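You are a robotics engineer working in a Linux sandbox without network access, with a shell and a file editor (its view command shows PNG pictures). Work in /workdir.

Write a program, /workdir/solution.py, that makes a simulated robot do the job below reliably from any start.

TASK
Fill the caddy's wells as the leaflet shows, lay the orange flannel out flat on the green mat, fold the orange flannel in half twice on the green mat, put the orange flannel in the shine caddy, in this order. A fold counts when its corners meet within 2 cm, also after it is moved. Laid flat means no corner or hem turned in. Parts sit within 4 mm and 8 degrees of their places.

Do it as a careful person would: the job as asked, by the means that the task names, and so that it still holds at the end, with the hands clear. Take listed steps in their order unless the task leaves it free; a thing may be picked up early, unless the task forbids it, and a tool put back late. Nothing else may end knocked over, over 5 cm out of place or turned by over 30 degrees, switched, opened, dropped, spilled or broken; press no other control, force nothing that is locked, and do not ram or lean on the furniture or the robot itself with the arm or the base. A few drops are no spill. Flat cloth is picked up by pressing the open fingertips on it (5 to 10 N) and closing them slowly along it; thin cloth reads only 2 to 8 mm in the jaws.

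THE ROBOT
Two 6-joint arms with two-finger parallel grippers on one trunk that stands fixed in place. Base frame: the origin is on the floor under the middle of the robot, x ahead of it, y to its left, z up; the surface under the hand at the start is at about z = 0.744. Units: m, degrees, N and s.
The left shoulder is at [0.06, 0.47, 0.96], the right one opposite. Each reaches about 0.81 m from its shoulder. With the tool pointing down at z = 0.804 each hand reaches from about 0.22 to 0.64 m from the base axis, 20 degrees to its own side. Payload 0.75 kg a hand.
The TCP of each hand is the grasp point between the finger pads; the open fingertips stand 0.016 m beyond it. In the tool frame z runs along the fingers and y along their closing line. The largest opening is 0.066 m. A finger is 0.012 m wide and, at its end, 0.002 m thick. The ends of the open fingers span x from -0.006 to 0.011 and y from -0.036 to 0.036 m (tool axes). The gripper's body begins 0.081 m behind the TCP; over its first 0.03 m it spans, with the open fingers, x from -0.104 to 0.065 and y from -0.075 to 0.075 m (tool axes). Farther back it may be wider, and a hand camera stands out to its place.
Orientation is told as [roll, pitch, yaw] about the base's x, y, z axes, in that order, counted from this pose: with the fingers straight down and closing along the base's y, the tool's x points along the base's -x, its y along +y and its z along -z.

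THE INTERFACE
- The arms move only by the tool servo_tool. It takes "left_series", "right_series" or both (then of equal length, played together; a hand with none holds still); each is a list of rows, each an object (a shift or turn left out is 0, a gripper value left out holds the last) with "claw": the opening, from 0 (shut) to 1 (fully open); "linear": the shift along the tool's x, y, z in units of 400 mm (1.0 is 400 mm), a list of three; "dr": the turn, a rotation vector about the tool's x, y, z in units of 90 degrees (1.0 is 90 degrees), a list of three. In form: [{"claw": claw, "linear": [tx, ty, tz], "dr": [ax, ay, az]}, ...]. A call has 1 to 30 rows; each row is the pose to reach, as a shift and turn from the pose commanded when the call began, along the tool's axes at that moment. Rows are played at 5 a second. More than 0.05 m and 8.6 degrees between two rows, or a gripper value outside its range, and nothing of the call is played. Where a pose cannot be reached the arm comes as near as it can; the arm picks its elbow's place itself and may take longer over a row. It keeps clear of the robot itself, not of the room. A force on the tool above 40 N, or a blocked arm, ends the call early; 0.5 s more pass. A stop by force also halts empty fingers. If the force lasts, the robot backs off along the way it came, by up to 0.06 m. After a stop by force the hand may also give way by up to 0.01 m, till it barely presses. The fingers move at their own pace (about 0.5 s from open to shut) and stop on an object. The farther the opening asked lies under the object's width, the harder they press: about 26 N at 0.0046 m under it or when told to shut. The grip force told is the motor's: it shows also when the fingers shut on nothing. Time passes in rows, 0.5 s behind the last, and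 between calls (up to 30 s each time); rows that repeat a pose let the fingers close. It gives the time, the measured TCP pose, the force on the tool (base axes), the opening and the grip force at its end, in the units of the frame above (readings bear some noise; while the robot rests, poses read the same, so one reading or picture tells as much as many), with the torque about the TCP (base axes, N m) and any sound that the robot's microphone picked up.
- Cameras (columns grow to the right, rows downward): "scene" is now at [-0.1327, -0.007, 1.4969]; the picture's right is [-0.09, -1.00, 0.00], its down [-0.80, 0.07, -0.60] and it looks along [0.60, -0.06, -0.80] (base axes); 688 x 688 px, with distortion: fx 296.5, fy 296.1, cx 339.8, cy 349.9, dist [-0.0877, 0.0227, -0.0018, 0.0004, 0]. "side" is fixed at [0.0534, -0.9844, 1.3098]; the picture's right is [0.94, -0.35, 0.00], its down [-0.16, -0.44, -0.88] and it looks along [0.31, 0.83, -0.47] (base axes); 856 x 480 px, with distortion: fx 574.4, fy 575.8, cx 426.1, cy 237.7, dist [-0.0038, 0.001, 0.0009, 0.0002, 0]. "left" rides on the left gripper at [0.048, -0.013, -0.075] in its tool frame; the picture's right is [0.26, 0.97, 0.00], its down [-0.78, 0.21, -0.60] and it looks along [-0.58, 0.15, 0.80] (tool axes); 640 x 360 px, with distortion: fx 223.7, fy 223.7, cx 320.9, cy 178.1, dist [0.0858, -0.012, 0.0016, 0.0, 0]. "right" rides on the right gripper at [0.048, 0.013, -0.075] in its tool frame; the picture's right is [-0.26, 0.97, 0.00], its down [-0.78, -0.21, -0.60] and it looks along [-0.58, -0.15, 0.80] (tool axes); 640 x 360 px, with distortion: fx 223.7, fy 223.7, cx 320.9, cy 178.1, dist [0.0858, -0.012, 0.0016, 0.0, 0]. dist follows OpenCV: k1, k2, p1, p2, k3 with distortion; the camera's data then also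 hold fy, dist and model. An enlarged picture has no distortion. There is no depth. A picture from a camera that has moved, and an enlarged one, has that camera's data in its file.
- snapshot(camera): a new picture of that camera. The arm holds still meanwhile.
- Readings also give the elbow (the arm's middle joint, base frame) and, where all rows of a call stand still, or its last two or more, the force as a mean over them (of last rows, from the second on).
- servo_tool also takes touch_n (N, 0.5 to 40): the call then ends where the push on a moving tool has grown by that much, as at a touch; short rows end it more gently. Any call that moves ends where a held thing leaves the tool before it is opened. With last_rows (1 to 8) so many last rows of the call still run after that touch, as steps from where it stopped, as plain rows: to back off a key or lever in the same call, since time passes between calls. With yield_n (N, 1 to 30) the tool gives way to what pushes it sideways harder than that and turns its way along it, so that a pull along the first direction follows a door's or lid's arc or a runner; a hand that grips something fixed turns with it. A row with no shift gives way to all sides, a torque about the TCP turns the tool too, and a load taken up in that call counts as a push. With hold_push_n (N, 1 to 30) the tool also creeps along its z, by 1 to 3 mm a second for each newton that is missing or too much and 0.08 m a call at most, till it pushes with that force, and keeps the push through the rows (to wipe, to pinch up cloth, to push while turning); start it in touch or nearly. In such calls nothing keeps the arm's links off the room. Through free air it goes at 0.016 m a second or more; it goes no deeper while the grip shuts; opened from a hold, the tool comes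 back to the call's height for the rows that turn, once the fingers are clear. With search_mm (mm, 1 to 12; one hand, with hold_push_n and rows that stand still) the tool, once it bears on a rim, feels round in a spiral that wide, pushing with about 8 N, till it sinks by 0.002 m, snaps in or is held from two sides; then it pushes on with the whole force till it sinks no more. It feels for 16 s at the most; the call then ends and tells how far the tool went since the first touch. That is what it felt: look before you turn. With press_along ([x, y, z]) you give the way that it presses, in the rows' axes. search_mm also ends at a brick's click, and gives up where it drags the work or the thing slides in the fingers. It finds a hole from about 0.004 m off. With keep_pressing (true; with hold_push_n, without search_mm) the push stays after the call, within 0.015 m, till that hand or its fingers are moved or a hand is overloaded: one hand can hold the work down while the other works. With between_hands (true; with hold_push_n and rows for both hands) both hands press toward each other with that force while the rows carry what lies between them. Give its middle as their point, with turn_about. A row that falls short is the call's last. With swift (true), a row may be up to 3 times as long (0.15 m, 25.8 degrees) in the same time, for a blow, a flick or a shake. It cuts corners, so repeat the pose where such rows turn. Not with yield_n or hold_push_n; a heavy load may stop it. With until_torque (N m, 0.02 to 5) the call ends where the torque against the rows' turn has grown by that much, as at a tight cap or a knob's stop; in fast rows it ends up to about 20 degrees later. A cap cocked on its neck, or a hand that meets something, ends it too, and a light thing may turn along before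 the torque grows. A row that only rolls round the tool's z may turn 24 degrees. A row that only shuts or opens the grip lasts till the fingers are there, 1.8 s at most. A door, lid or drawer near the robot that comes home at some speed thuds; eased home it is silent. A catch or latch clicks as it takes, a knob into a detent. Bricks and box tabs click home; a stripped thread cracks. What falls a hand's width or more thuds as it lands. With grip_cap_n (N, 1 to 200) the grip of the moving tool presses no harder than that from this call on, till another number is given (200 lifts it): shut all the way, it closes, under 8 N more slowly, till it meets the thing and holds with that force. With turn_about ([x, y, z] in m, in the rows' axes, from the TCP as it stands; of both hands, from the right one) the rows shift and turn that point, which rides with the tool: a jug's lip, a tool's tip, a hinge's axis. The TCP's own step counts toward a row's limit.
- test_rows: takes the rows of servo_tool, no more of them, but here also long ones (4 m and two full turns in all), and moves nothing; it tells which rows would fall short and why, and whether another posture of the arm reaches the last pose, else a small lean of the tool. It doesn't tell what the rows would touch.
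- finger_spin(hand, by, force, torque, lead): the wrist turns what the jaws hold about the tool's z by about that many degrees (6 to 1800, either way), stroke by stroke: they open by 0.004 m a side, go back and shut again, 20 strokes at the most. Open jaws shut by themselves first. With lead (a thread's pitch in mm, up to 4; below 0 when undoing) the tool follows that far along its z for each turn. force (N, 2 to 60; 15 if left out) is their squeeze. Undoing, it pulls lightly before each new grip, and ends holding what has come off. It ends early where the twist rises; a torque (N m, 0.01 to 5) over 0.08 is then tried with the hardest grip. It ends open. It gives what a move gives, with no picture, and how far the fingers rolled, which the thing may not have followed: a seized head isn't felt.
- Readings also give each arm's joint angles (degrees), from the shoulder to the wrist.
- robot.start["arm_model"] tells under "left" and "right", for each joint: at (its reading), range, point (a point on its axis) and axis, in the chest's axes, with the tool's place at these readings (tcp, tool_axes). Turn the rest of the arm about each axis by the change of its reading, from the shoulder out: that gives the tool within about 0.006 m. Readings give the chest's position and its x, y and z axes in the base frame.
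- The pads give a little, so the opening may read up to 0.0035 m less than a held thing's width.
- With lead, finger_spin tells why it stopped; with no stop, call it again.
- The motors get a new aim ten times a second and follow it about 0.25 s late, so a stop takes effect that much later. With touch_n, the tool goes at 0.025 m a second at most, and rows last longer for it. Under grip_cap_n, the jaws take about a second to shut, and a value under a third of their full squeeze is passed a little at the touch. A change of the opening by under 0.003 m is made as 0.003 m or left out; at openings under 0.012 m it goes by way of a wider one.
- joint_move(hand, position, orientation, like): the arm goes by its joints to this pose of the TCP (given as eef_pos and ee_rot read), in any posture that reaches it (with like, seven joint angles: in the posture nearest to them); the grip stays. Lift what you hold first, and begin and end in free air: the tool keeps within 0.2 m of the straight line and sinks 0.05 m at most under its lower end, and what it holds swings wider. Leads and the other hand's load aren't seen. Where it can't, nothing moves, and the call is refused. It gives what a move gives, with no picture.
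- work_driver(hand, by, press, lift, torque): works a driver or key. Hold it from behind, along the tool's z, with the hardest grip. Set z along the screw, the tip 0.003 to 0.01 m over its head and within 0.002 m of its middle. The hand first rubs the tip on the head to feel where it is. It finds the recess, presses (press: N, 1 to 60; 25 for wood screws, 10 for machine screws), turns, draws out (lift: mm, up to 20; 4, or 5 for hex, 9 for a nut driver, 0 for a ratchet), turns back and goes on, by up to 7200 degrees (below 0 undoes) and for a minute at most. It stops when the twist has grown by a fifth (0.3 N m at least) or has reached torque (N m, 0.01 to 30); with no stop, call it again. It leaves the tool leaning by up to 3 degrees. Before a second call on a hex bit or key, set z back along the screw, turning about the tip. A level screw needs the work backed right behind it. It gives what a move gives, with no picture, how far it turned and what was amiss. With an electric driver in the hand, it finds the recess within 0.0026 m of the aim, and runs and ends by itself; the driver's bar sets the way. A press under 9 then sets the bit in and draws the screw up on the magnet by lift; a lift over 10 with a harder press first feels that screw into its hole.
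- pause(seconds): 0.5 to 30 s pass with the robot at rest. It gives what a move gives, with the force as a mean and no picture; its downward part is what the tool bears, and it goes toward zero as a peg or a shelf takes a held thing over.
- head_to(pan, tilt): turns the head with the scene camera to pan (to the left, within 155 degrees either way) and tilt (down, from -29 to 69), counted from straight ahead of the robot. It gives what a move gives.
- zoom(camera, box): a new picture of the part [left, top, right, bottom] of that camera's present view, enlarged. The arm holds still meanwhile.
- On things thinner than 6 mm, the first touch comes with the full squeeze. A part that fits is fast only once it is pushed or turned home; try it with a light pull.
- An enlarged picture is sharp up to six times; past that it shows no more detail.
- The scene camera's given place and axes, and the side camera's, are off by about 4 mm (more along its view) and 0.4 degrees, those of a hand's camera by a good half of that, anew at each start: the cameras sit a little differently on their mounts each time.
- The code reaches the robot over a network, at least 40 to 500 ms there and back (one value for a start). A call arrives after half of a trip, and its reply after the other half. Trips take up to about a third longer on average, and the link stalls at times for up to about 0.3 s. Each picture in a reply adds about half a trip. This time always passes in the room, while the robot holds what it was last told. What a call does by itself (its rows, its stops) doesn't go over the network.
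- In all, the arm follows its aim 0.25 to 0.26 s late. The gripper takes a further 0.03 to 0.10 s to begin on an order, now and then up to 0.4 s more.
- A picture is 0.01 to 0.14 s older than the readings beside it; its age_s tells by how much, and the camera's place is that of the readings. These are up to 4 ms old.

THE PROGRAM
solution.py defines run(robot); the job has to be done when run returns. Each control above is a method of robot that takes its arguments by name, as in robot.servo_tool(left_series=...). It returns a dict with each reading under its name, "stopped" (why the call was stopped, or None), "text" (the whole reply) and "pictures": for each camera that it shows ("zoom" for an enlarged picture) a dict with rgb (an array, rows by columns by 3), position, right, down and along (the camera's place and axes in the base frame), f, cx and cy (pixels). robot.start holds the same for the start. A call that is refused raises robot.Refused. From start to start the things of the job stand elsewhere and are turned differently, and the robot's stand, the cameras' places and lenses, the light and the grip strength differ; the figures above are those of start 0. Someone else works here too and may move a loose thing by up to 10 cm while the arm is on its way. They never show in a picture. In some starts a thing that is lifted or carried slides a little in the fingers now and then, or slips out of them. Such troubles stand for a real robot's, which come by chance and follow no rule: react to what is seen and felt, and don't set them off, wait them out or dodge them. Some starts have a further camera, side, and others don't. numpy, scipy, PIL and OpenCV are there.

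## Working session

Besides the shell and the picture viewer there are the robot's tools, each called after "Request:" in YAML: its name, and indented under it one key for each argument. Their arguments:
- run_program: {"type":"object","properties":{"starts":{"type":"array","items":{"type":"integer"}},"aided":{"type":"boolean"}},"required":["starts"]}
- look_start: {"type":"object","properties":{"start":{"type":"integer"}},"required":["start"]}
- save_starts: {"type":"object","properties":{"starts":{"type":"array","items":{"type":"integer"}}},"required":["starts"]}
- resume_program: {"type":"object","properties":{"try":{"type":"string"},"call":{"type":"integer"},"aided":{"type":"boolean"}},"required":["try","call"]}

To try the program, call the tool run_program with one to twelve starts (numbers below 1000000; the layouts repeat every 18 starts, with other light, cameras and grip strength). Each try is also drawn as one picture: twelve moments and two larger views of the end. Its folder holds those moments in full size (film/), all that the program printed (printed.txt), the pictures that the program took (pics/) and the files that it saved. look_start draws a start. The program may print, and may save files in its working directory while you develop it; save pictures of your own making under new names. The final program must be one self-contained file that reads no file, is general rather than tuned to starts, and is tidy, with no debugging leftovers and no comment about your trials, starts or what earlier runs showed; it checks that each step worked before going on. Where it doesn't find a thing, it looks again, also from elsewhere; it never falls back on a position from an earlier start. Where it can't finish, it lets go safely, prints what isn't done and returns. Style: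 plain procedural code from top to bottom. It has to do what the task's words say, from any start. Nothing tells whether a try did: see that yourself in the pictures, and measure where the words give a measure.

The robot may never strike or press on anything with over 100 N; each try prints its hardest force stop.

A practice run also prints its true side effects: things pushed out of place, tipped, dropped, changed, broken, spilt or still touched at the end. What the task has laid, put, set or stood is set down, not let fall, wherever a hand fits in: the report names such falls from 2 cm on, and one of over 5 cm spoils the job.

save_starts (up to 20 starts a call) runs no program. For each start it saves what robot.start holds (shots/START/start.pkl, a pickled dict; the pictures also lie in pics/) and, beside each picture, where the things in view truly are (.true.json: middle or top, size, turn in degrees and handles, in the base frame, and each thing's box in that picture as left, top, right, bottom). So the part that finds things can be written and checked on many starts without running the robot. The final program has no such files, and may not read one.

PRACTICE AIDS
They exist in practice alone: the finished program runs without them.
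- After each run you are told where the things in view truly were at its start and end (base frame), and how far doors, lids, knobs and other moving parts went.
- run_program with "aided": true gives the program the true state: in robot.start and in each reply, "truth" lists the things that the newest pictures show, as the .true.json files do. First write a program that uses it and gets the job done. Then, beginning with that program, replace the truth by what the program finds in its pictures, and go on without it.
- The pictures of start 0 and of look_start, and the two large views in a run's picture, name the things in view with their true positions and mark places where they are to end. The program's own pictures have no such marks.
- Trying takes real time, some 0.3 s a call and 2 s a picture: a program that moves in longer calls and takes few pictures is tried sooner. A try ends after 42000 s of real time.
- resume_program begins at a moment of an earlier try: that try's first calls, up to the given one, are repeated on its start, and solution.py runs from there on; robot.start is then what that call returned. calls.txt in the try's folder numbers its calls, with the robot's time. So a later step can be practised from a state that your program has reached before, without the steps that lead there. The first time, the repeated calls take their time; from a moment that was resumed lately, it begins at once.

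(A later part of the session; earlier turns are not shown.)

```bash
cd /workdir && cat dev/35_flannel.py dev/40_cloth.py
```

```text
# ---------------------------------------------------------------- seeing the flannel

FLANNEL = 0.27  # the length of its sides
FIRST_STRIPE = 0.064  # how far from each hem a red stripe runs
SPREAD = 0.016  # a hem that shows less amiss than this has nothing turned in
CLOTH_Z = 0.745
CELL = 0.001


def tints_at(view, points):
    """The warmth, redness and glow seen at points. The flannel's warmth is over 1 where it faces the camera, less on folds."""
    colours = sample(log_colours(view, 0.6), project(view, points))
    red, green, blue = np.moveaxis(np.where(colours > 0, colours - state["bench"], 0), -1, 0)
    redness = red - green - 0.39 * (red - blue)
    red = np.where(colours[..., 0] > math.log(256), np.maximum(red, green + 0.7 * (green - blue)), red)  # overexposed
    return red - blue, redness, 1.8 * red - blue


def stripes_in(warmth, redness, mask):
    """How much redder than the rest of the flannel each place is, without the sheen of its slopes."""
    return redness - np.median(redness[mask]) - 0.25 * np.maximum(np.median(warmth[mask]) - warmth, 0)


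def map_flannel(view, low, high, cell=CELL):
    """Maps of the flannel from above, or None."""
    grid = level_grid(low, high, cell, CLOTH_Z)
    warmth, redness, glow = tints_at(view, grid)
    over_caddy = np.all(np.abs(to_frame(state["caddy"], grid)[..., :2] - [0.008, -0.008]) < CADDY_HALF + 0.012 + cell, -1)
    cores = patches(opened(glow > 1.0, 3), 0.0004 / cell ** 2)
    near = cv2.distanceTransform(np.uint8(~np.any(cores, 0)), cv2.DIST_L2, 3) * cell < 0.012 if cores else False
    found = patches(near & np.where(over_caddy, glow > 1.0, warmth > 0.4), 0.008 / cell ** 2)
    if not found:
        return None
    mask = max(found, key=lambda patch: np.maximum(glow[patch] - 1.1, 0).sum())
    return {"grid": grid, "warmth": warmth, "stripes": stripes_in(warmth, redness, mask), "mask": filled(mask)}


def outline_of(flannel):
    """The outline as evenly spaced points, anticlockwise from above."""
    rows = max(cv2.findContours(flannel["mask"].astype(np.uint8), cv2.RETR_EXTERNAL, cv2.CHAIN_APPROX_NONE)[0], key=len)
    points = gaussian_filter1d(flannel["grid"][rows[:, 0, 1], rows[:, 0, 0]], 0.8, axis=0, mode="wrap")
    if cv2.contourArea(points[:, :2].astype(np.float32), True) < 0:
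        points = points[::-1]
    points = np.r_[points, points[:1]]
    run = np.r_[0, np.cumsum(np.linalg.norm(np.diff(points, axis=0), axis=1))]
    return np.stack([np.interp(np.arange(0, run[-1], CELL), run, points[:, k]) for k in range(3)], -1)


def mapped(flannel, name, points):
    """Values of one of the flannel's maps at points."""
    cells = (np.asarray(points) - flannel["grid"][0, 0])[..., 1::-1] / CELL
    return sample(flannel[name].astype(np.float32), cells)


def stripe_depths(flannel, start, end, parts=3):
    """How far to the left of a line a stripe runs along it, in so many parts of its length."""
    depths = np.arange(0.011, 0.102, CELL)
    lines = start + np.linspace(0.04, 0.96, 60)[:, None, None] * (end - start) + depths[:, None] * np.cross(UP, unit(end - start))
    redness = gaussian_filter1d(mapped(flannel, "stripes", lines), 1.0, axis=1)
    contrast = np.clip(redness[:, 7:-7] - np.maximum(redness[:, :-14], redness[:, 14:]), -0.02, 0.15)
    return depths[7:-7][contrast.reshape(parts, 60 // parts, -1).mean(1).argmax(1)]


def dent_depths(flannel, start, end):
    """How far to the left of a line the flannel begins, at a hundred places along it."""
    depths = np.arange(-0.02, 0.08, CELL)
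    lines = np.linspace(start, end, 100)[:, None] + depths[:, None] * np.cross(UP, unit(end - start))
    return depths[((mapped(flannel, "mask", lines) > 0.5) | (depths == depths[-1])).argmax(1)]


def courses(outline, blur):
    """The bearing of the outline at each of its points, smoothed over so many of them."""
    tangents = gaussian_filter1d(outline, blur, axis=0, order=1, mode="wrap")
    return np.arctan2(tangents[:, 1], tangents[:, 0])


def stripe_contrast(flannel, starts, bearings, reaches):
    """How clearly a stripe runs along each ray from starts, up to 1."""
    ways = np.stack([np.cos(bearings), np.sin(bearings), 0 * bearings], -1)[..., None, None, :]
    points = starts[..., None, None, :] + reaches[:, None, None] * ways + np.c_[[-0.007, 0.0, 0.007]] * np.cross(UP, ways)
    redness = np.where(mapped(flannel, "mask", points) > 0.99, mapped(flannel, "stripes", points), np.nan)
    return np.nan_to_num(np.clip(redness[..., 1] - redness[..., ::2].max(-1), -0.05, 0.2)).mean(-1) / 0.2


def hem_signs(flannel):
    """For each point of the outline: how clearly a stripe meets it squarely, and how much it looks like a thin edge."""
    outline, course = flannel["outline"], courses(flannel["outline"], 12)
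    slants = np.radians(np.arange(-60, 61, 7.5))
    contrast = stripe_contrast(flannel, outline[:, None], course[:, None] + math.pi / 2 + slants, np.arange(0.004, 0.032, 0.002))
    best = contrast.max(1)
    crossing = (best == maximum_filter1d(best, 31, mode="wrap")) * np.clip(3 * best - 0.5, 0, 1) * np.exp(
        -(slants[contrast.argmax(1)] / 0.6) ** 4)
    inward = np.stack([-np.sin(course), np.cos(course), 0 * course], -1)
    beside = stripe_contrast(flannel, outline[:, None] + np.c_[np.arange(0.052, 0.071, 0.002)] * inward[:, None],
                             np.repeat(course[:, None], 10, 1), np.arange(-0.012, 0.013, 0.003)).max(1)
    return crossing, np.clip(2 * beside, 0, 1), mapped(flannel, "warmth", outline + 0.003 * inward) - np.percentile(flannel["warmth"][flannel["mask"]], 60)


def find_hems(flannel):
    """Stretches of the outline, running anticlockwise, each with a score that tells how much it looks like a hem.

    Three stripes cross a hem squarely, and a fourth runs beside it."""
    outline, fine = flannel["outline"], courses(flannel["outline"], 4)
    bends = np.abs(wrapped(np.roll(fine, -10) - np.roll(fine, 10)))
    kinks = (bends > 0.85) & (bends == maximum_filter1d(bends, 15, mode="wrap"))
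    crossing, beside, rim = hem_signs(flannel)
    runs = []
    for middle in {*np.flatnonzero(crossing > 0.1), *range(0, len(outline), 40)}:
        halves, stripes = [], 0.6 * crossing[middle]
        for way in (-1, 1):
            half = (middle + way * np.arange(170)) % len(outline)
            stripe = 55 + np.argmax(crossing[half[55:100]])
            crossed = crossing[half[stripe]] * (np.abs(wrapped(fine[half[:stripe - 8]] - fine[middle])).max() < 1.2)
            first, last = (stripe + 10, stripe + 60) if crossed > 0.1 else (0, 135)
            halves.append(half[:first + np.argmax(np.r_[kinks[half[first:last]], True]) + 1])
            stripes += crossed
        run = np.r_[halves[0][:0:-1], halves[1]]
        chord = outline[run[-1]] - outline[run[0]]
        length = np.linalg.norm(chord)
        if length > 0.13:
            runs.append(((0.3 + stripes) * (1 + beside[run].mean()) * math.exp(2 * min(np.median(rim[run]), -0.1))
                         * length ** 3 / (CELL * len(run)) ** 2 * (1 - 0.25 * unit(chord)[1]), run))
    hems = []
    for score, run in sorted(runs, key=lambda run: -run[0]):
        if not any(run[len(run) // 2] in hem for _, hem in hems):
            hems.append((score, run))
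    return [(score, outline[hem]) for score, hem in hems]


def near_hem(flannel, yaw):
    """The left and right corner of the edge that faces the robot, and by how much it differs from a spread hem."""
    outline = outline_of(flannel)
    depth = outline @ heading(yaw)
    edge = outline[(depth < depth.min() + 0.06) & (np.abs(wrapped(courses(outline, 4) - yaw + math.pi / 2)) < 0.9)]
    dx, dy, x, y = cv2.fitLine(edge[:, :2].astype(np.float32) / CELL, cv2.DIST_HUBER, 0, 0.01, 0.01).ravel()
    frame = (x * CELL, y * CELL, yaw + wrapped(math.atan2(dy, dx) + math.pi / 2 - yaw, math.pi))
    local = to_frame(frame, flannel["grid"][flannel["mask"]])
    ends = np.percentile(local[local[:, 0] < 0.04, 1], (99.8, 0.2))
    left, right = from_frame(frame, [[0.0, end, CLOTH_Z] for end in ends])
    gaps = np.linalg.norm(outline - np.array([left, right])[:, None], axis=2).min(1)
    state["why"] = np.round(1000 * np.array([*gaps, np.abs(dent_depths(flannel, left, right)[6:-6]).max(), *(stripe_depths(flannel, left, right) - FIRST_STRIPE), ends[0] - ends[1]]))
    return left, right, max(*gaps, np.abs(dent_depths(flannel, left, right)[6:-6]).max(), 0.7 * abs(ends[0] - ends[1] - FLANNEL),
                            np.abs(stripe_depths(flannel, left, right) - FIRST_STRIPE).max())


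def fit_box(outline):
    """The corners where the four straight sides of an outline meet: far left, near left, near right, far right."""
    yaw = wrapped(math.radians(cv2.minAreaRect(outline[:, :2].astype(np.float32))[2]), math.pi / 2)
    local = to_frame((0, 0, yaw), outline)
    low, high = local.min(0), local.max(0)
    sides = []
    for axis, bound in ((0, high), (1, high), (0, low), (1, low)):
        share = (local[:, 1 - axis] - low[1 - axis]) / (high - low)[1 - axis]
        side = outline[(np.abs(local[:, axis] - bound[axis]) < 0.4 * (high - low)[axis]) & (np.abs(share - 0.5) < 0.36)]
        if len(side) < 10:
            return from_frame((0, 0, yaw), [[high[0], high[1], CLOTH_Z], [low[0], high[1], CLOTH_Z],
                                            [low[0], low[1], CLOTH_Z], [high[0], low[1], CLOTH_Z]])
        dx, dy, x, y = cv2.fitLine(side[:, :2].astype(np.float32) / CELL, cv2.DIST_HUBER, 0, 0.01, 0.01).ravel()
        sides.append(np.cross([x * CELL, y * CELL, 1.0], [dx, dy, 0.0]))
    meets = np.cross(sides, np.roll(sides, -1, 0))
    return np.c_[meets[:, :2] / meets[:, 2:], [CLOTH_Z] * 4]


def describe(flannel):
    flannel["outline"] = outline_of(flannel)
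    flannel["middle"] = flannel["grid"][flannel["mask"]].mean(0)
    flannel["area"] = flannel["mask"].sum() * CELL ** 2
    flannel["box"] = box = fit_box(flannel["outline"])
    flannel["sides"] = np.linalg.norm(box - np.roll(box, 1, 0), axis=1)
    flannel["gaps"] = np.linalg.norm(flannel["outline"] - box[:, None], axis=2).min(1)
    flannel["dents"] = np.array([dent_depths(flannel, box[k], box[(k + 1) % 4]) for k in range(4)])
    flannel["tucks"] = FIRST_STRIPE - np.array([stripe_depths(flannel, box[k], box[(k + 1) % 4]) for k in range(4)])
    flannel["frame"] = np.r_[box.mean(0)[:2], bearing(box[0] + box[3] - box[1] - box[2])]
    return flannel


def look_at_flannel():
    """Finds the flannel in a wide view and maps it from an enlarged one. The hands must be out of the way."""
    for attempt in range(3):
        view = scene_view()
        state["bench"] = bench_seen(view)
        rough = map_flannel(view, BENCH_LOW, BENCH_HIGH, 0.003)
        if rough is not None:
            points = rough["grid"][rough["mask"]]
            low, high = points.min(0) - 0.025, points.max(0) + 0.025
            flannel = map_flannel(scene_zoom(corners_of(np.r_[(low + high)[:2] / 2, 0], (high - low) / 2, CLOTH_Z)),
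                                  low, high)
            if flannel is not None:
                return describe(flannel)
    raise Trouble("the flannel was not found")


# ---------------------------------------------------------------- handling cloth


def pressing(hand, point, facing, pitch=0, tilt=np.zeros(3)):
    """A free pose with both fingertips on the surface at a point, pitched about as asked, or None."""
    for lean in sorted(range(-44, 45, 2), key=lambda lean: abs(lean - pitch)):
        heel = 0.0035 + 0.003 * abs(math.sin(math.radians(lean)))
        pose = leaning(hand, surface_at(point) + heel * UP, facing, heading(facing), [lean], tilt)
        if pose is not None:
            return pose
    return None


def thickness(hand):
    """What the shut jaws hold, with what their squeeze takes away."""
    return opening(hand) + 0.000022 * state["readings"][hand + "_finger_force"]


def holding(hands):
    return all(opening(hand) > 0.001 for hand in hands)


def bear_down(hands, push):
    """Has the motors press the fingertips straight down with a force, where they stand."""
    aims = {}
    for hand in hands:
        q, first = readings_for(hand, *state["goal"][hand]), state["aim"][hand]
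        state["push"][hand], state["going"][hand] = push, np.array([0.0, push > 0, 0.0, 0.0, 0.0, 0.0])
        aims[hand] = [blend(hand, first, motor_aim(hand, q, state["going"][hand]), share, False) for share in (0.25, 0.5, 0.75, 1.0)]
    play(aims)


def slide_jaws(shifts, width):
    """Brings the pressing jaws slowly to a width, while each hand moves by its shift. Near their end they shut at once."""
    first, starts, push = max(opening(hand) for hand in shifts), goals(shifts), max(state["push"].values())
    for _ in range(4):
        now = max(opening(hand) for hand in shifts)
        widths = np.linspace(now, width, math.ceil(abs(width - now) / 0.0045 + 1e-6) + 1)[1:]
        widths = np.repeat(np.r_[widths[:-1][widths[:-1] > 0.012], width], 2)
        shares = (np.convolve(np.r_[now, widths], [0.5, 0.5], "valid") - first) / (width - first)
        if not follow({hand: [shifted(starts[hand], shift * share) for share in shares] for hand, shift in shifts.items()},
                      widths=widths)["stopped"]:
            break
        for hand, shift in shifts.items():
            state["goal"][hand] = shifted(starts[hand], shift * (opening(hand) - first) / (width - first))
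        bear_down(shifts, push)
    set_jaws({hand: width for hand in shifts})


def rise(hands, shift):
    """Lifts the hands off the surface that they pressed on."""
    bear_down(hands, 0.0)
    go(goals(hands), shift, step=0.012)


def press(poses, push):
    """Sets the fingertips down exactly, from just above, and presses."""
    go(poses, 0.004 * UP, step=0.007)
    settle(poses, 0.0008, 3)
    go(poses, step=0.004)
    bear_down(poses, push)


def pinch(poses, shifts, width, push=8.0, lift=0.02 * UP):
    """From above their poses, presses the open fingertips on the cloth, closes them along it and lifts a little.

    Each hand moves by its shift as the jaws gather the cloth. One that stays empty tries again, more firmly."""
    empty = poses
    for more in (0.0, 3.0):
        go(empty, 0.025 * UP, step=0.02, jaws=width)
        press(empty, push + more)
        peek(empty, "push")
        slide_jaws({hand: shifts[hand] for hand in empty}, 0.0)
        peek(empty, "shut")
        rise(empty, lift)
        peek(empty, "up")
        empty = {hand: pose for hand, pose in empty.items() if thickness(hand) < 0.0017}
        if not empty:
            return True
    return False


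def let_go(hands):
    """Opens the jaws over the cloth and lifts them clear of it."""
    set_jaws({hand: 0.04 for hand in hands}, 4)
    go(goals(hands), 0.06 * UP, step=0.02)


def pat(point):
    """Presses the cloth down at a point with the shut fingertips of the nearer hand."""
    hand = nearer_first(point)[0]
    pose = pressing(hand, point, bearing(outward(hand, point)))
    if pose is not None:
        approach({hand: pose}, 0.1)
        go({hand: pose}, 0.04 * UP, step=0.02, jaws=0.0)
        settle([hand], 0.001, 2)
        go({hand: pose}, 0.003 * UP, step=0.006)
        bear_down([hand], 10.0)
        rise([hand], 0.08 * UP)


def stroke(end, way, push=6.0):
    """One finger holds the cloth down while the other strokes it along a way to an end. False if no hand reaches it."""
    for pitch, hand in itertools.product((0, 14, 28), nearer_first(end)):
        facing = bearing(way) + math.copysign(math.pi / 2, np.cross(way, outward(hand, end))[2])
        last = pressing(hand, end - FULL_OPENING / 2 * way, facing, pitch, 2.5 * way)
        first = last and shifted(last, -0.028 * way)
        if first and is_free(hand, *first):
            log("STROKE", hand, end, "%.0f" % math.degrees(facing), pitch)
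            park([other(hand)])
            approach({hand: first})
            go({hand: first}, 0.03 * UP, step=0.02, jaws=FULL_OPENING - 0.056)
            press({hand: first}, push)
            go({hand: last}, 0.001 * UP, step=0.003, jaws=FULL_OPENING)
            peek([hand], "swept")
            rise([hand], 0.06 * UP)
            return True
    return False


def crimp(point, way):
    """Raises a low ridge at a point and opens it again, so that a hem that stood up beside it lies down."""
    for pitch, hand in itertools.product((0, 14, 28), nearer_first(point)):
        facing = bearing(way) + math.copysign(math.pi / 2, np.cross(way, outward(hand, point))[2])
        pose = pressing(hand, point, facing, pitch)
        if pose is not None:
            approach({hand: pose})
            go({hand: pose}, 0.03 * UP, step=0.02, jaws=0.038)
            press({hand: pose}, 8.0)
            set_jaws({hand: 0.022}, 6)
            set_jaws({hand: 0.044}, 8)
            rise([hand], 0.06 * UP)
            return


def smooth_corner(flannel):
    """Strokes outward over the corner that lacks most."""
    corner, gap = flannel["box"][flannel["gaps"].argmax()], flannel["gaps"].max()
    way = level(corner - flannel["middle"])
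    return stroke(corner - max(0.003, 2 * gap - 0.045) * way, way)


def drag(starts, ends):
    """Presses the shut fingertips of both hands on the cloth at two points and slides it. False if they can't reach."""
    for hands, facing in itertools.product((HANDS, HANDS[::-1]), np.radians([70, 55, 40, 25, 10])):
        first, last = ({hand: pressing(hand, point, -SIDE[hand] * facing, 10) for hand, point in zip(hands, points)}
                       for points in (starts, ends))
        if None not in [*first.values(), *last.values()] and apart(first) and apart(last):
            approach(first)
            go(first, 0.02 * UP, step=0.02, jaws=0.0)
            press(first, 5.0)
            go(last, step=0.008)
            rise(HANDS, 0.06 * UP)
            return True
    return False


def slide_flannel(flannel, place):
    """Draws the open flannel to a place by the two corners that lead. False if the hands can't do that."""
    corners = corners_of((0.0, 0.0, 0.0), (0.105, 0.105), CLOTH_Z)
    lead = corners[np.argsort(corners @ to_frame(flannel["frame"], np.r_[place[:2], 0.0]))[2:]]
    lead = lead[np.argsort(-lead[:, 1])]
    return drag(from_frame(flannel["frame"], lead), from_frame(place, lead))
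```

```bash
cd /workdir && cat dev/45_hems.py dev/50_flatten.py dev/70_stow.py dev/80_job.py
```

```text
# ---------------------------------------------------------------- holding the flannel by a hem

HEM = 0.03  # how much of a hem is gathered into the jaws
HEM_WIDTH = 0.04
SIDE_GAP = 0.018  # how far from its ends both hands pinch a hem
HANGING = 0.24  # how far the flannel hangs down from them
FACE_TO_FACE, BACK_TO_BACK = 14, -18  # the pitch of the hands. Back to back, they come much nearer to each other
# Reach and rise of the hands as the free hem meets the mat. It has to brush the mat first, or it tucks under.
BRUSH = ((-0.087, 0.042), (-0.087, 0.022), (-0.04, 0.009), (0.008, -0.004), (0.053, -0.036), (0.097, -0.077), (0.14, -0.108),
         (0.18, -0.132))


def line_of(left, right):
    """The middle, bearing and length of the line from a point on the right to one on the left."""
    return (left + right) / 2, bearing(left - right), np.linalg.norm((left - right)[:2])


def hem_spot(hem, index):
    """A point of a hem, and the way into the flannel from there."""
    near = hem[max(index - 14, 0):index + 15]
    return near.mean(0), np.cross(UP, level(near[-1] - near[0]))


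def hem_grip(hand, spot, toward, pitch, roll=0.0, depth=HEM - HEM_WIDTH / 2):
    """A pose with the jaws across a hem, their middle so deep inside a spot, or None. With a roll, the outer finger bears.

    The fingers lean along the hem toward a point. With a pitch below zero, the hand has its back to that point."""
    point, inward = spot
    inside, along = point + depth * inward, np.cross(inward, UP)
    if np.all(np.abs(to_frame(state["caddy"], inside)[:2]) < CADDY_HALF + 0.025):
        return None
    facing = bearing(along if (along @ (toward - point) > 0) == (pitch >= 0) else -along)
    return pressing(hand, inside, facing, pitch, roll * inward)


def hem_grips(spots, least=FACE_TO_FACE, **options):
    """Poses of both hands at two spots of a hem, or None if they have no room there."""
    for pitch in least + np.sign(least) * np.array([0, 8, 16]):
        poses = {hand: hem_grip(hand, spots[hand], spots[other(hand)][0], pitch, **options) for hand in HANDS}
        if None in poses.values():
            break
        if apart(poses):
            return poses
    return None


def come_over(poses):
    """Brings leaning hands over their poses from the side of their wrists, so that they keep clear of each other."""
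    approach({hand: shifted(pose, -0.06 * at_height(pose[1][:, 2], 0.0)) for hand, pose in poses.items()})


def pinch_hem(poses, spots):
    """Gathers a hem against the fingers that stand on the cloth. False, with the hands clear, if one stays empty."""
    come_over(poses)
    if pinch(poses, {hand: (HEM_WIDTH / 2 + 0.001) * spots[hand][1] for hand in poses}, HEM_WIDTH):
        log("HEM", ["%.4f" % thickness(hand) for hand in poses])
        return True
    let_go(poses)
    return False


def hem_hold(place, reach, height, hold):
    """Poses of the hands at a height over the mat and so far beyond a place. The hold is their span and their pitch."""
    middle, across, (span, pitch) = from_frame(place, [reach, 0.0, MAT_Z + height]), place[2] + math.pi / 2, hold
    return side_by_side({hand: (middle + SIDE[hand] * span / 2 * heading(across), place[2] - SIDE[hand] * np.sign(pitch) * math.pi / 2,
                                -SIDE[hand] * abs(pitch) * heading(across)) for hand in HANDS})


def carry_hem(place, stages, hold, step):
    """Takes the hem in both hands through stages, each a reach beyond a place and a height."""
    path = [hem_hold(place, reach, height, hold) for reach, height in stages]
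    follow({hand: [poses[hand] for poses in path] for hand in HANDS}, step=step)


def brush_stages(place, length):
    """The stages that land a hem, this far below the hands, at a place. They keep clear of the robot's stand."""
    reaches, rises = np.transpose(BRUSH)
    lacking = np.maximum(PLATFORM_X + 0.025 - place[0] - reaches[:3], 0)
    return np.c_[reaches + np.r_[lacking, lacking[2] * np.array([0.6, 0.4, 0.2, 0.0, 0.0])], length + rises]


def lift_by_hem(poses, spots, hold, place):
    """Both hands pinch a hem, peel the flannel off and carry it to a place. False if they missed."""
    if not pinch_hem(poses, spots):
        return False
    middle, across, _ = line_of(held_point("left"), held_point("right"))
    peeled = np.r_[(middle + 0.04 * (spots["left"][1] + spots["right"][1]))[:2], across - math.pi / 2]
    reach, height = brush_stages(place, HANGING)[0]
    way = np.r_[from_frame(place, [reach, 0.0, 0.0])[:2] - peeled[:2], wrapped(place[2] - peeled[2])]
    path = [hem_hold(peeled, 0.0, 0.18, hold)] + [hem_hold(peeled + share * way, 0.0, height, hold) for share in np.linspace(0, 1, 5)]
    follow({hand: [poses[hand] for poses in path] for hand in HANDS}, step=0.025)
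    return holding(HANDS)


def land_hem(place, hold, lowerings):
    """Lands the free hem of the hanging flannel at a place, and again from other heights till it lies spread there.

    Gives the frame at the middle of that hem, or None if it isn't spread, and the frame that the hands went along."""
    region = corners_of(np.r_[from_frame(place, [0.03, 0, 0])[:2], place[2]], (0.1, FLANNEL / 2 + 0.05), CLOTH_Z)
    track, free, miss = place, None, np.zeros(3)
    for count, (lower, change) in enumerate(zip(lowerings, np.diff(lowerings, prepend=0.0))):
        track = np.r_[from_frame(track, [change, 0.0, 0.0] - miss)[:2], place[2]]
        stages = brush_stages(track, HANGING - lower)
        if count:
            carry_hem(track, [(0.09, stages[0, 1])], hold, 0.03)
        carry_hem(track, stages[:2], hold, 0.025)
        peek(HANDS, "hang")
        carry_hem(track, stages[2:], hold, 0.06)
        flannel = map_flannel(scene_zoom(region), region.min(0), region.max(0))
        VIEWS[-1][1]["tag"] = "look free"; cloth("free")
        if flannel is None or not holding(HANDS):
            return None, track
        left, right, flaw = near_hem(flannel, place[2])
        log("FREE", np.ravel([to_frame(place, c)[:2] for c in (left, right)]), "flaw %.3f" % flaw)
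        middle, across, _ = line_of(left, right)
        free = np.r_[middle[:2], across - math.pi / 2] if flaw < SPREAD else None
        miss = to_frame(place, middle) * (flaw < SPREAD, flaw < 2 * SPREAD, 0.0)
        if free is not None and miss[0] > -0.017 and abs(miss[1]) < 0.012:
            break
    return free, track


def leaflet_room(start):
    """How far the hands may reach beyond a frame, short of the leaflet."""
    return MAT_HALF - 0.012 - to_frame(state["mat"], np.r_[start[:2], 0.0])[0]


def sweep_hem(start, reach, end, hold, height):
    """Lets the hem go, so far beyond a frame, and sweeps its gathered flap over with the nearer fingers."""
    set_jaws({hand: 0.022 for hand in HANDS}, 3)
    end = min(end, leaflet_room(start))
    carry_hem(start, [((reach + end) / 2, 0.015), (end, height)], hold, 0.008)
    peek(HANDS, "swept")
    go(goals(HANDS), 0.045 * UP, step=0.02)


def lay_out(start, hold):
    """Lays the rest of the flannel down beyond its landed hem."""
    reach = min(FLANNEL - HEM, leaflet_room(start))
    carry_hem(start, [(reach - 0.02, 0.06), (reach, 0.018)], hold, 0.02)
    sweep_hem(start, reach, reach + 0.048, hold, 0.01)


def near_spots(flannel, gaps):
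    """The spots for both hands near the ends of the near hem, so that its corners can't curl."""
    left, right, _ = near_hem(flannel, flannel["frame"][2])
    along, dents = level(right - left), dent_depths(flannel, left, right)
    ends = [end + SIDE[hand] * gap * along + np.median(dent) * np.cross(UP, along)
            for hand, end, gap, dent in zip(HANDS, (left, right), gaps, (dents[3:15], dents[-15:-3]))]
    return {hand: (end, np.cross(UP, level(ends[1] - ends[0]))) for hand, end in zip(HANDS, ends)}


# ---------------------------------------------------------------- laying the flannel flat

def work_place():
    """The frame on the mat where the flannel is to lie: as near the middle between the arms as the mat allows."""
    wanted = to_frame(state["mat"], [0.445, 0.0, 0.0]) * (0.55, 1.0, 1.0)
    return np.r_[from_frame(state["mat"], np.clip(wanted, (-0.02, -0.03, 0.0), (0.042, 0.03, 0.0)))[:2], state["mat"][2]]


def landing():
    """The frame at the middle of the flannel's near hem, when it lies at that place."""
    return np.r_[from_frame(work_place(), [-FLANNEL / 2, 0.0, 0.0])[:2], state["mat"][2]]


def lane():
    """The frame at which both hands take a hem best, clear of the caddy and of the bench's edge."""
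    return np.array([landing()[0], max(landing()[1], 0.0), state["mat"][2]])


def is_spread(flannel):
    """Whether the flannel lies in one layer, with nothing turned in but perhaps the tips of its corners."""
    dents = np.abs(flannel["dents"][:, 20:-20]).max()
    log("FLAT? dents %.3f gaps %.3f tucks %.3f" % (dents, flannel["gaps"].max(), flannel["tucks"].max()))
    return (dents < SPREAD and flannel["gaps"].max() < 0.045 and flannel["tucks"].max() < 0.013
            and flannel["sides"].min() > 0.955 * FLANNEL and flannel["area"] > 0.95 * FLANNEL ** 2)


def is_flat(flannel):
    return is_spread(flannel) and flannel["gaps"].max() < SPREAD and flannel["area"] > 0.98 * FLANNEL ** 2


def lies_on_mat(flannel):
    return np.abs(to_frame(state["mat"], flannel["box"])[:, :2]).max() < MAT_HALF + 0.012


def trail(hand):
    """Lifts the held flannel till it hangs free and trails it to the left, between the arms."""
    point, end = held_point(hand), np.array([lane()[0] + 0.06, 0.18 + lane()[1] if hand == "left" else 0.15, 0.0])
    start, facing = at_height([end[0], max(end[1] - 0.45, state["mat"][1] - 0.15)], 0.0), -SIDE[hand] * math.pi / 2
    rolls = [wrapped(angle - bearing(outward(hand, place))) for angle, place in ((facing_of(hand), point), (facing, start))]
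    path = []
    for share, z in ((0.0, 0.86), (0.1, 1.0), (0.3, 1.12), (0.6, 1.13), (1.0, 1.11)):
        place = at_height(point + share * (start - point), z)
        path.append(carrying(hand, place, bearing(outward(hand, place)) + rolls[0] + share * (rolls[1] - rolls[0])))
    follow({hand: path}, step=0.04)
    follow({hand: [carrying(hand, at_height(start + share * (end - start), MAT_Z + height), facing)
                   for share, height in ((0.3, 0.3), (0.58, 0.23), (0.82, 0.11), (0.93, 0.035), (1.0, 0.012))]}, step=0.03)


def release():
    """Lays down whatever the hands hold and clears them away."""
    held = [hand for hand in HANDS if 0.001 < opening(hand) < 0.015]
    if len(held) == 1 and held_point(held[0])[2] > MAT_Z + 0.06:
        park([other(held[0])])
        trail(held[0])
    if held:
        let_go(held)
    park(HANDS)


def hang_out(flannel):
    """One hand lifts the flannel by a place as far from its middle as it can reach, and trails it between the arms."""
    depths = cv2.distanceTransform(flannel["mask"].astype(np.uint8), cv2.DIST_L2, 3) * CELL
    points = flannel["grid"][::6, ::6][depths[::6, ::6] > 0.015]
    for point in points[np.argsort(-np.linalg.norm(points - flannel["middle"], axis=1))]:
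        hand, in_caddy = "left" if point[1] > 0 else "right", to_frame(state["caddy"], point)
        if np.all(np.abs(in_caddy - TRAY_MIDDLE)[:2] < 0.07) or np.any(np.abs(in_caddy[:2]) > CADDY_HALF + 0.03):
            pose = pressing(hand, point, bearing(outward(hand, point)))
            if pose is not None:
                log("HANG OUT", hand, point)
                approach({hand: pose})
                if pinch({hand: pose}, {hand: np.zeros(3)}, HEM_WIDTH):
                    trail(hand)
                return
    raise Trouble("the flannel is out of reach")


def draw(hem):
    """One hand pinches a hem toward its leading end and pulls it to the lane. False if no hand can do that."""
    side = "left" if hem[len(hem) // 2][1] > lane()[1] else "right"
    target = at_height([max(lane()[0] + 0.025, 0.33), lane()[1] - SIDE[side] * 0.04], MAT_Z + 0.03)
    for share, hand in itertools.product((0.22, 0.12, 0.0, -0.15), (side, other(side))):
        point, inward = spot = hem_spot(hem, round(len(hem) * (0.5 + SIDE[side] * share)))
        if np.linalg.norm((target - point)[:2]) < 0.05 or level(target - point) @ inward > 0.4:
            continue
        pose = hem_grip(hand, spot, point + SIDE[hand] * np.cross(inward, UP), 0)
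        if pose is not None:
            log("DRAW", hand, point, "%.0f" % math.degrees(bearing(inward)), target)
            if pinch_hem({hand: pose}, {hand: spot}):
                facing = lane()[2] - SIDE[hand] * math.pi / 2 - SIDE[side] * 0.17
                follow({hand: [carrying(hand, at_height(point + 0.1 * (target - point), target[2]), facing_of(hand)),
                               carrying(hand, target, facing), carrying(hand, target - 0.014 * UP, facing)]}, step=0.02)
                go(goals([hand]), -HEM_WIDTH / 2 * heading(lane()[2]), step=0.005, jaws=HEM_WIDTH)
                go(goals([hand]), 0.06 * UP, step=0.02)
            return True
    return False


def turned_in(flannel, hem):
    """The width of a strip that is turned in along the side at the start of a hem and at its end, of a nearly open flannel."""
    first, last = (np.linalg.norm(flannel["box"] - end, axis=1).argmin() for end in (hem[0], hem[-1]))
    amiss = np.median(np.abs(flannel["tucks"][[first - 1, last]]), 1)
    lacking = FLANNEL - np.linalg.norm(flannel["box"][first] - flannel["box"][last])
    return lacking * (amiss == amiss.max()) * (0.015 < lacking < 0.045 and flannel["area"] > 0.8 * FLANNEL ** 2)


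def turn_over(flannel, hem):
    """Both hands lift the flannel by the ends of a hem and lay it down away from the robot. False if they have no room."""
    strips = turned_in(flannel, hem)
    gaps = np.round((SIDE_GAP + strips[:, None] + [0.0, 0.015, 0.03]) / CELL).astype(int)
    for (first, last), hands in itertools.product(sorted(itertools.product(*gaps), key=sum), (HANDS, HANDS[::-1])):
        spots = dict(zip(hands, (hem_spot(hem, first), hem_spot(hem, len(hem) - 1 - last))))
        poses = hem_grips(spots) if spots["left"][0][1] > spots["right"][0][1] - 0.05 else None
        if poses is not None:
            course = np.r_[hem[first:len(hem) - last:25], [hem[-1 - last]]]
            hold = min(np.linalg.norm(np.diff(course, axis=0), axis=1).sum(), FLANNEL - 2 * SIDE_GAP), FACE_TO_FACE
            place = landing() if len(hem) * CELL > 0.8 * FLANNEL else lane()
            log("TURN", hands[0], first, last, len(hem), np.ravel([spots[h][0][:2] for h in hands]), "span %.3f" % hold[0])
            if lift_by_hem(poses, spots, hold, place):
                free, track = land_hem(place, hold, (0.0, 0.012))
                lay_out(track if free is None else np.r_[free[0], track[1:]], hold)
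            return True
    return False


def open_out(flannel):
    """Turns the flannel over by a likely hem, or draws a much likelier one within reach. False if neither can be done."""
    moves = [(weight * score, weight, hem) for score, hem in find_hems(flannel)[:4] for weight in (1.0, 0.4)]
    return any(turn_over(flannel, hem) if weight == 1.0 else draw(hem)
               for _, weight, hem in sorted(moves, key=lambda move: -move[0]))


def lay_flat():
    """Works on the flannel until it lies flat on the mat, and gives its map."""
    best, idle, strokes = 0.0, 0, 0
    for count in range(STYLE["rounds"]):
        flannel = seen("look round%d" % count)[0]
        flat = is_flat(flannel)
        if flat and lies_on_mat(flannel):
            return flannel
        if is_spread(flannel) and flannel["gaps"].max() >= SPREAD and strokes < 3 and smooth_corner(flannel):
            strokes += 1
        else:
            idle = 0 if flannel["area"] > min(1.05 * best, 0.8 * FLANNEL ** 2) else idle + 1
            best, strokes = max(best, flannel["area"]), 0
            if idle == 4 or not (flat and slide_flannel(flannel, work_place()) or open_out(flannel)):
                best = 0.0
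                hang_out(flannel)
        release()
    raise Trouble("the flannel would not lie flat")


# ---------------------------------------------------------------- putting the flannel in the caddy

TRAY_MIDDLE = np.array([0.04, 0.0, 0.0])  # in the caddy's frame
TRAY_HALF = np.array([0.0975, 0.115])
# The way of the closed corner over the tray's left wall: left of the tray's middle, height over its floor, and turn.
STOW_PATH = ((0.2, 0.023, -0.2), (0.15, 0.05, -0.4), (0.08, 0.05, -0.6), (0.0, 0.05, -0.6), (-0.05, 0.03, -0.6),
             (-0.07, 0.008, -0.6))


def stow(flannel):
    """The right hand pinches the closed corner, which keeps the layers together, and draws the flannel into the tray."""
    find_caddy([])
    corner = flannel["box"][closed_corner(flannel)]
    inward = level(flannel["box"].mean(0) - corner)
    pose = pressing("right", corner + 0.017 * inward, bearing(np.cross(inward, UP)), 0, 3.0 * inward)
    if pose is None:
        raise Trouble("the folded flannel is out of reach")
    approach({"right": pose})
    if not pinch({"right": pose}, {"right": 0.023 * inward}, 0.05, 9.0, 0.012 * UP):
        return
    log("THICK %.4f" % thickness("right")); cloth("up")
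    start = to_frame(state["caddy"], held_point("right")) - TRAY_MIDDLE
    stages = [stage for stage in STOW_PATH[:-1] if stage[0] < start[1]] + [STOW_PATH[-1]]
    follow({"right": [carrying("right", from_frame(state["caddy"], TRAY_MIDDLE + [0.016, left, TRAY_Z + height]),
                               state["caddy"][2] + math.pi / 4 + angle) for left, height, angle in stages]}, step=0.012)
    cloth("laid")
    set_jaws({"right": 0.03}, 4)
    go(goals(["right"]), 0.09 * UP, step=0.015)


def is_stowed(flannel):
    inside = np.abs(to_frame(state["caddy"], flannel["box"]) - TRAY_MIDDLE)[:, :2] < TRAY_HALF + (0.025, 0.008)
    return is_quartered(flannel) and inside.all()


# ---------------------------------------------------------------- the job

def carry_out(step, flannel, as_before, as_wanted):
    """Repeats a step while the flannel still lies as before. Gives its map once it lies as wanted, else None."""
    for _ in range(4):
        step(flannel)
        release()
        flannel = seen("look " + step.__name__)[0]
        if as_wanted(flannel):
            return flannel
        if not as_before(flannel):
            break
    return None


def fold_and_put_away(undone):
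    """Lays the flannel flat, folds it twice and puts it in the caddy. Where a step spoils it, all begins again."""
    for _ in range(STYLE["tries"]):
        undone[:] = STEPS[1:]
        flannel = lay_flat()
        undone[:] = STEPS[2:]
        flannel = carry_out(first_fold, flannel, is_flat, is_doubled)
        flannel = flannel and carry_out(second_fold, flannel, is_doubled, is_quartered)
        if flannel:
            undone[:] = STEPS[3:]
            flannel = carry_out(stow, press_corners(flannel), is_quartered, is_stowed)
            if flannel and is_stowed(press_corners(flannel)):
                undone.clear()
                return
    raise Trouble("the folds did not hold")


STEPS = ("fill the caddy's wells", "lay the flannel flat on the mat", "fold it twice", "put it in the caddy")
```

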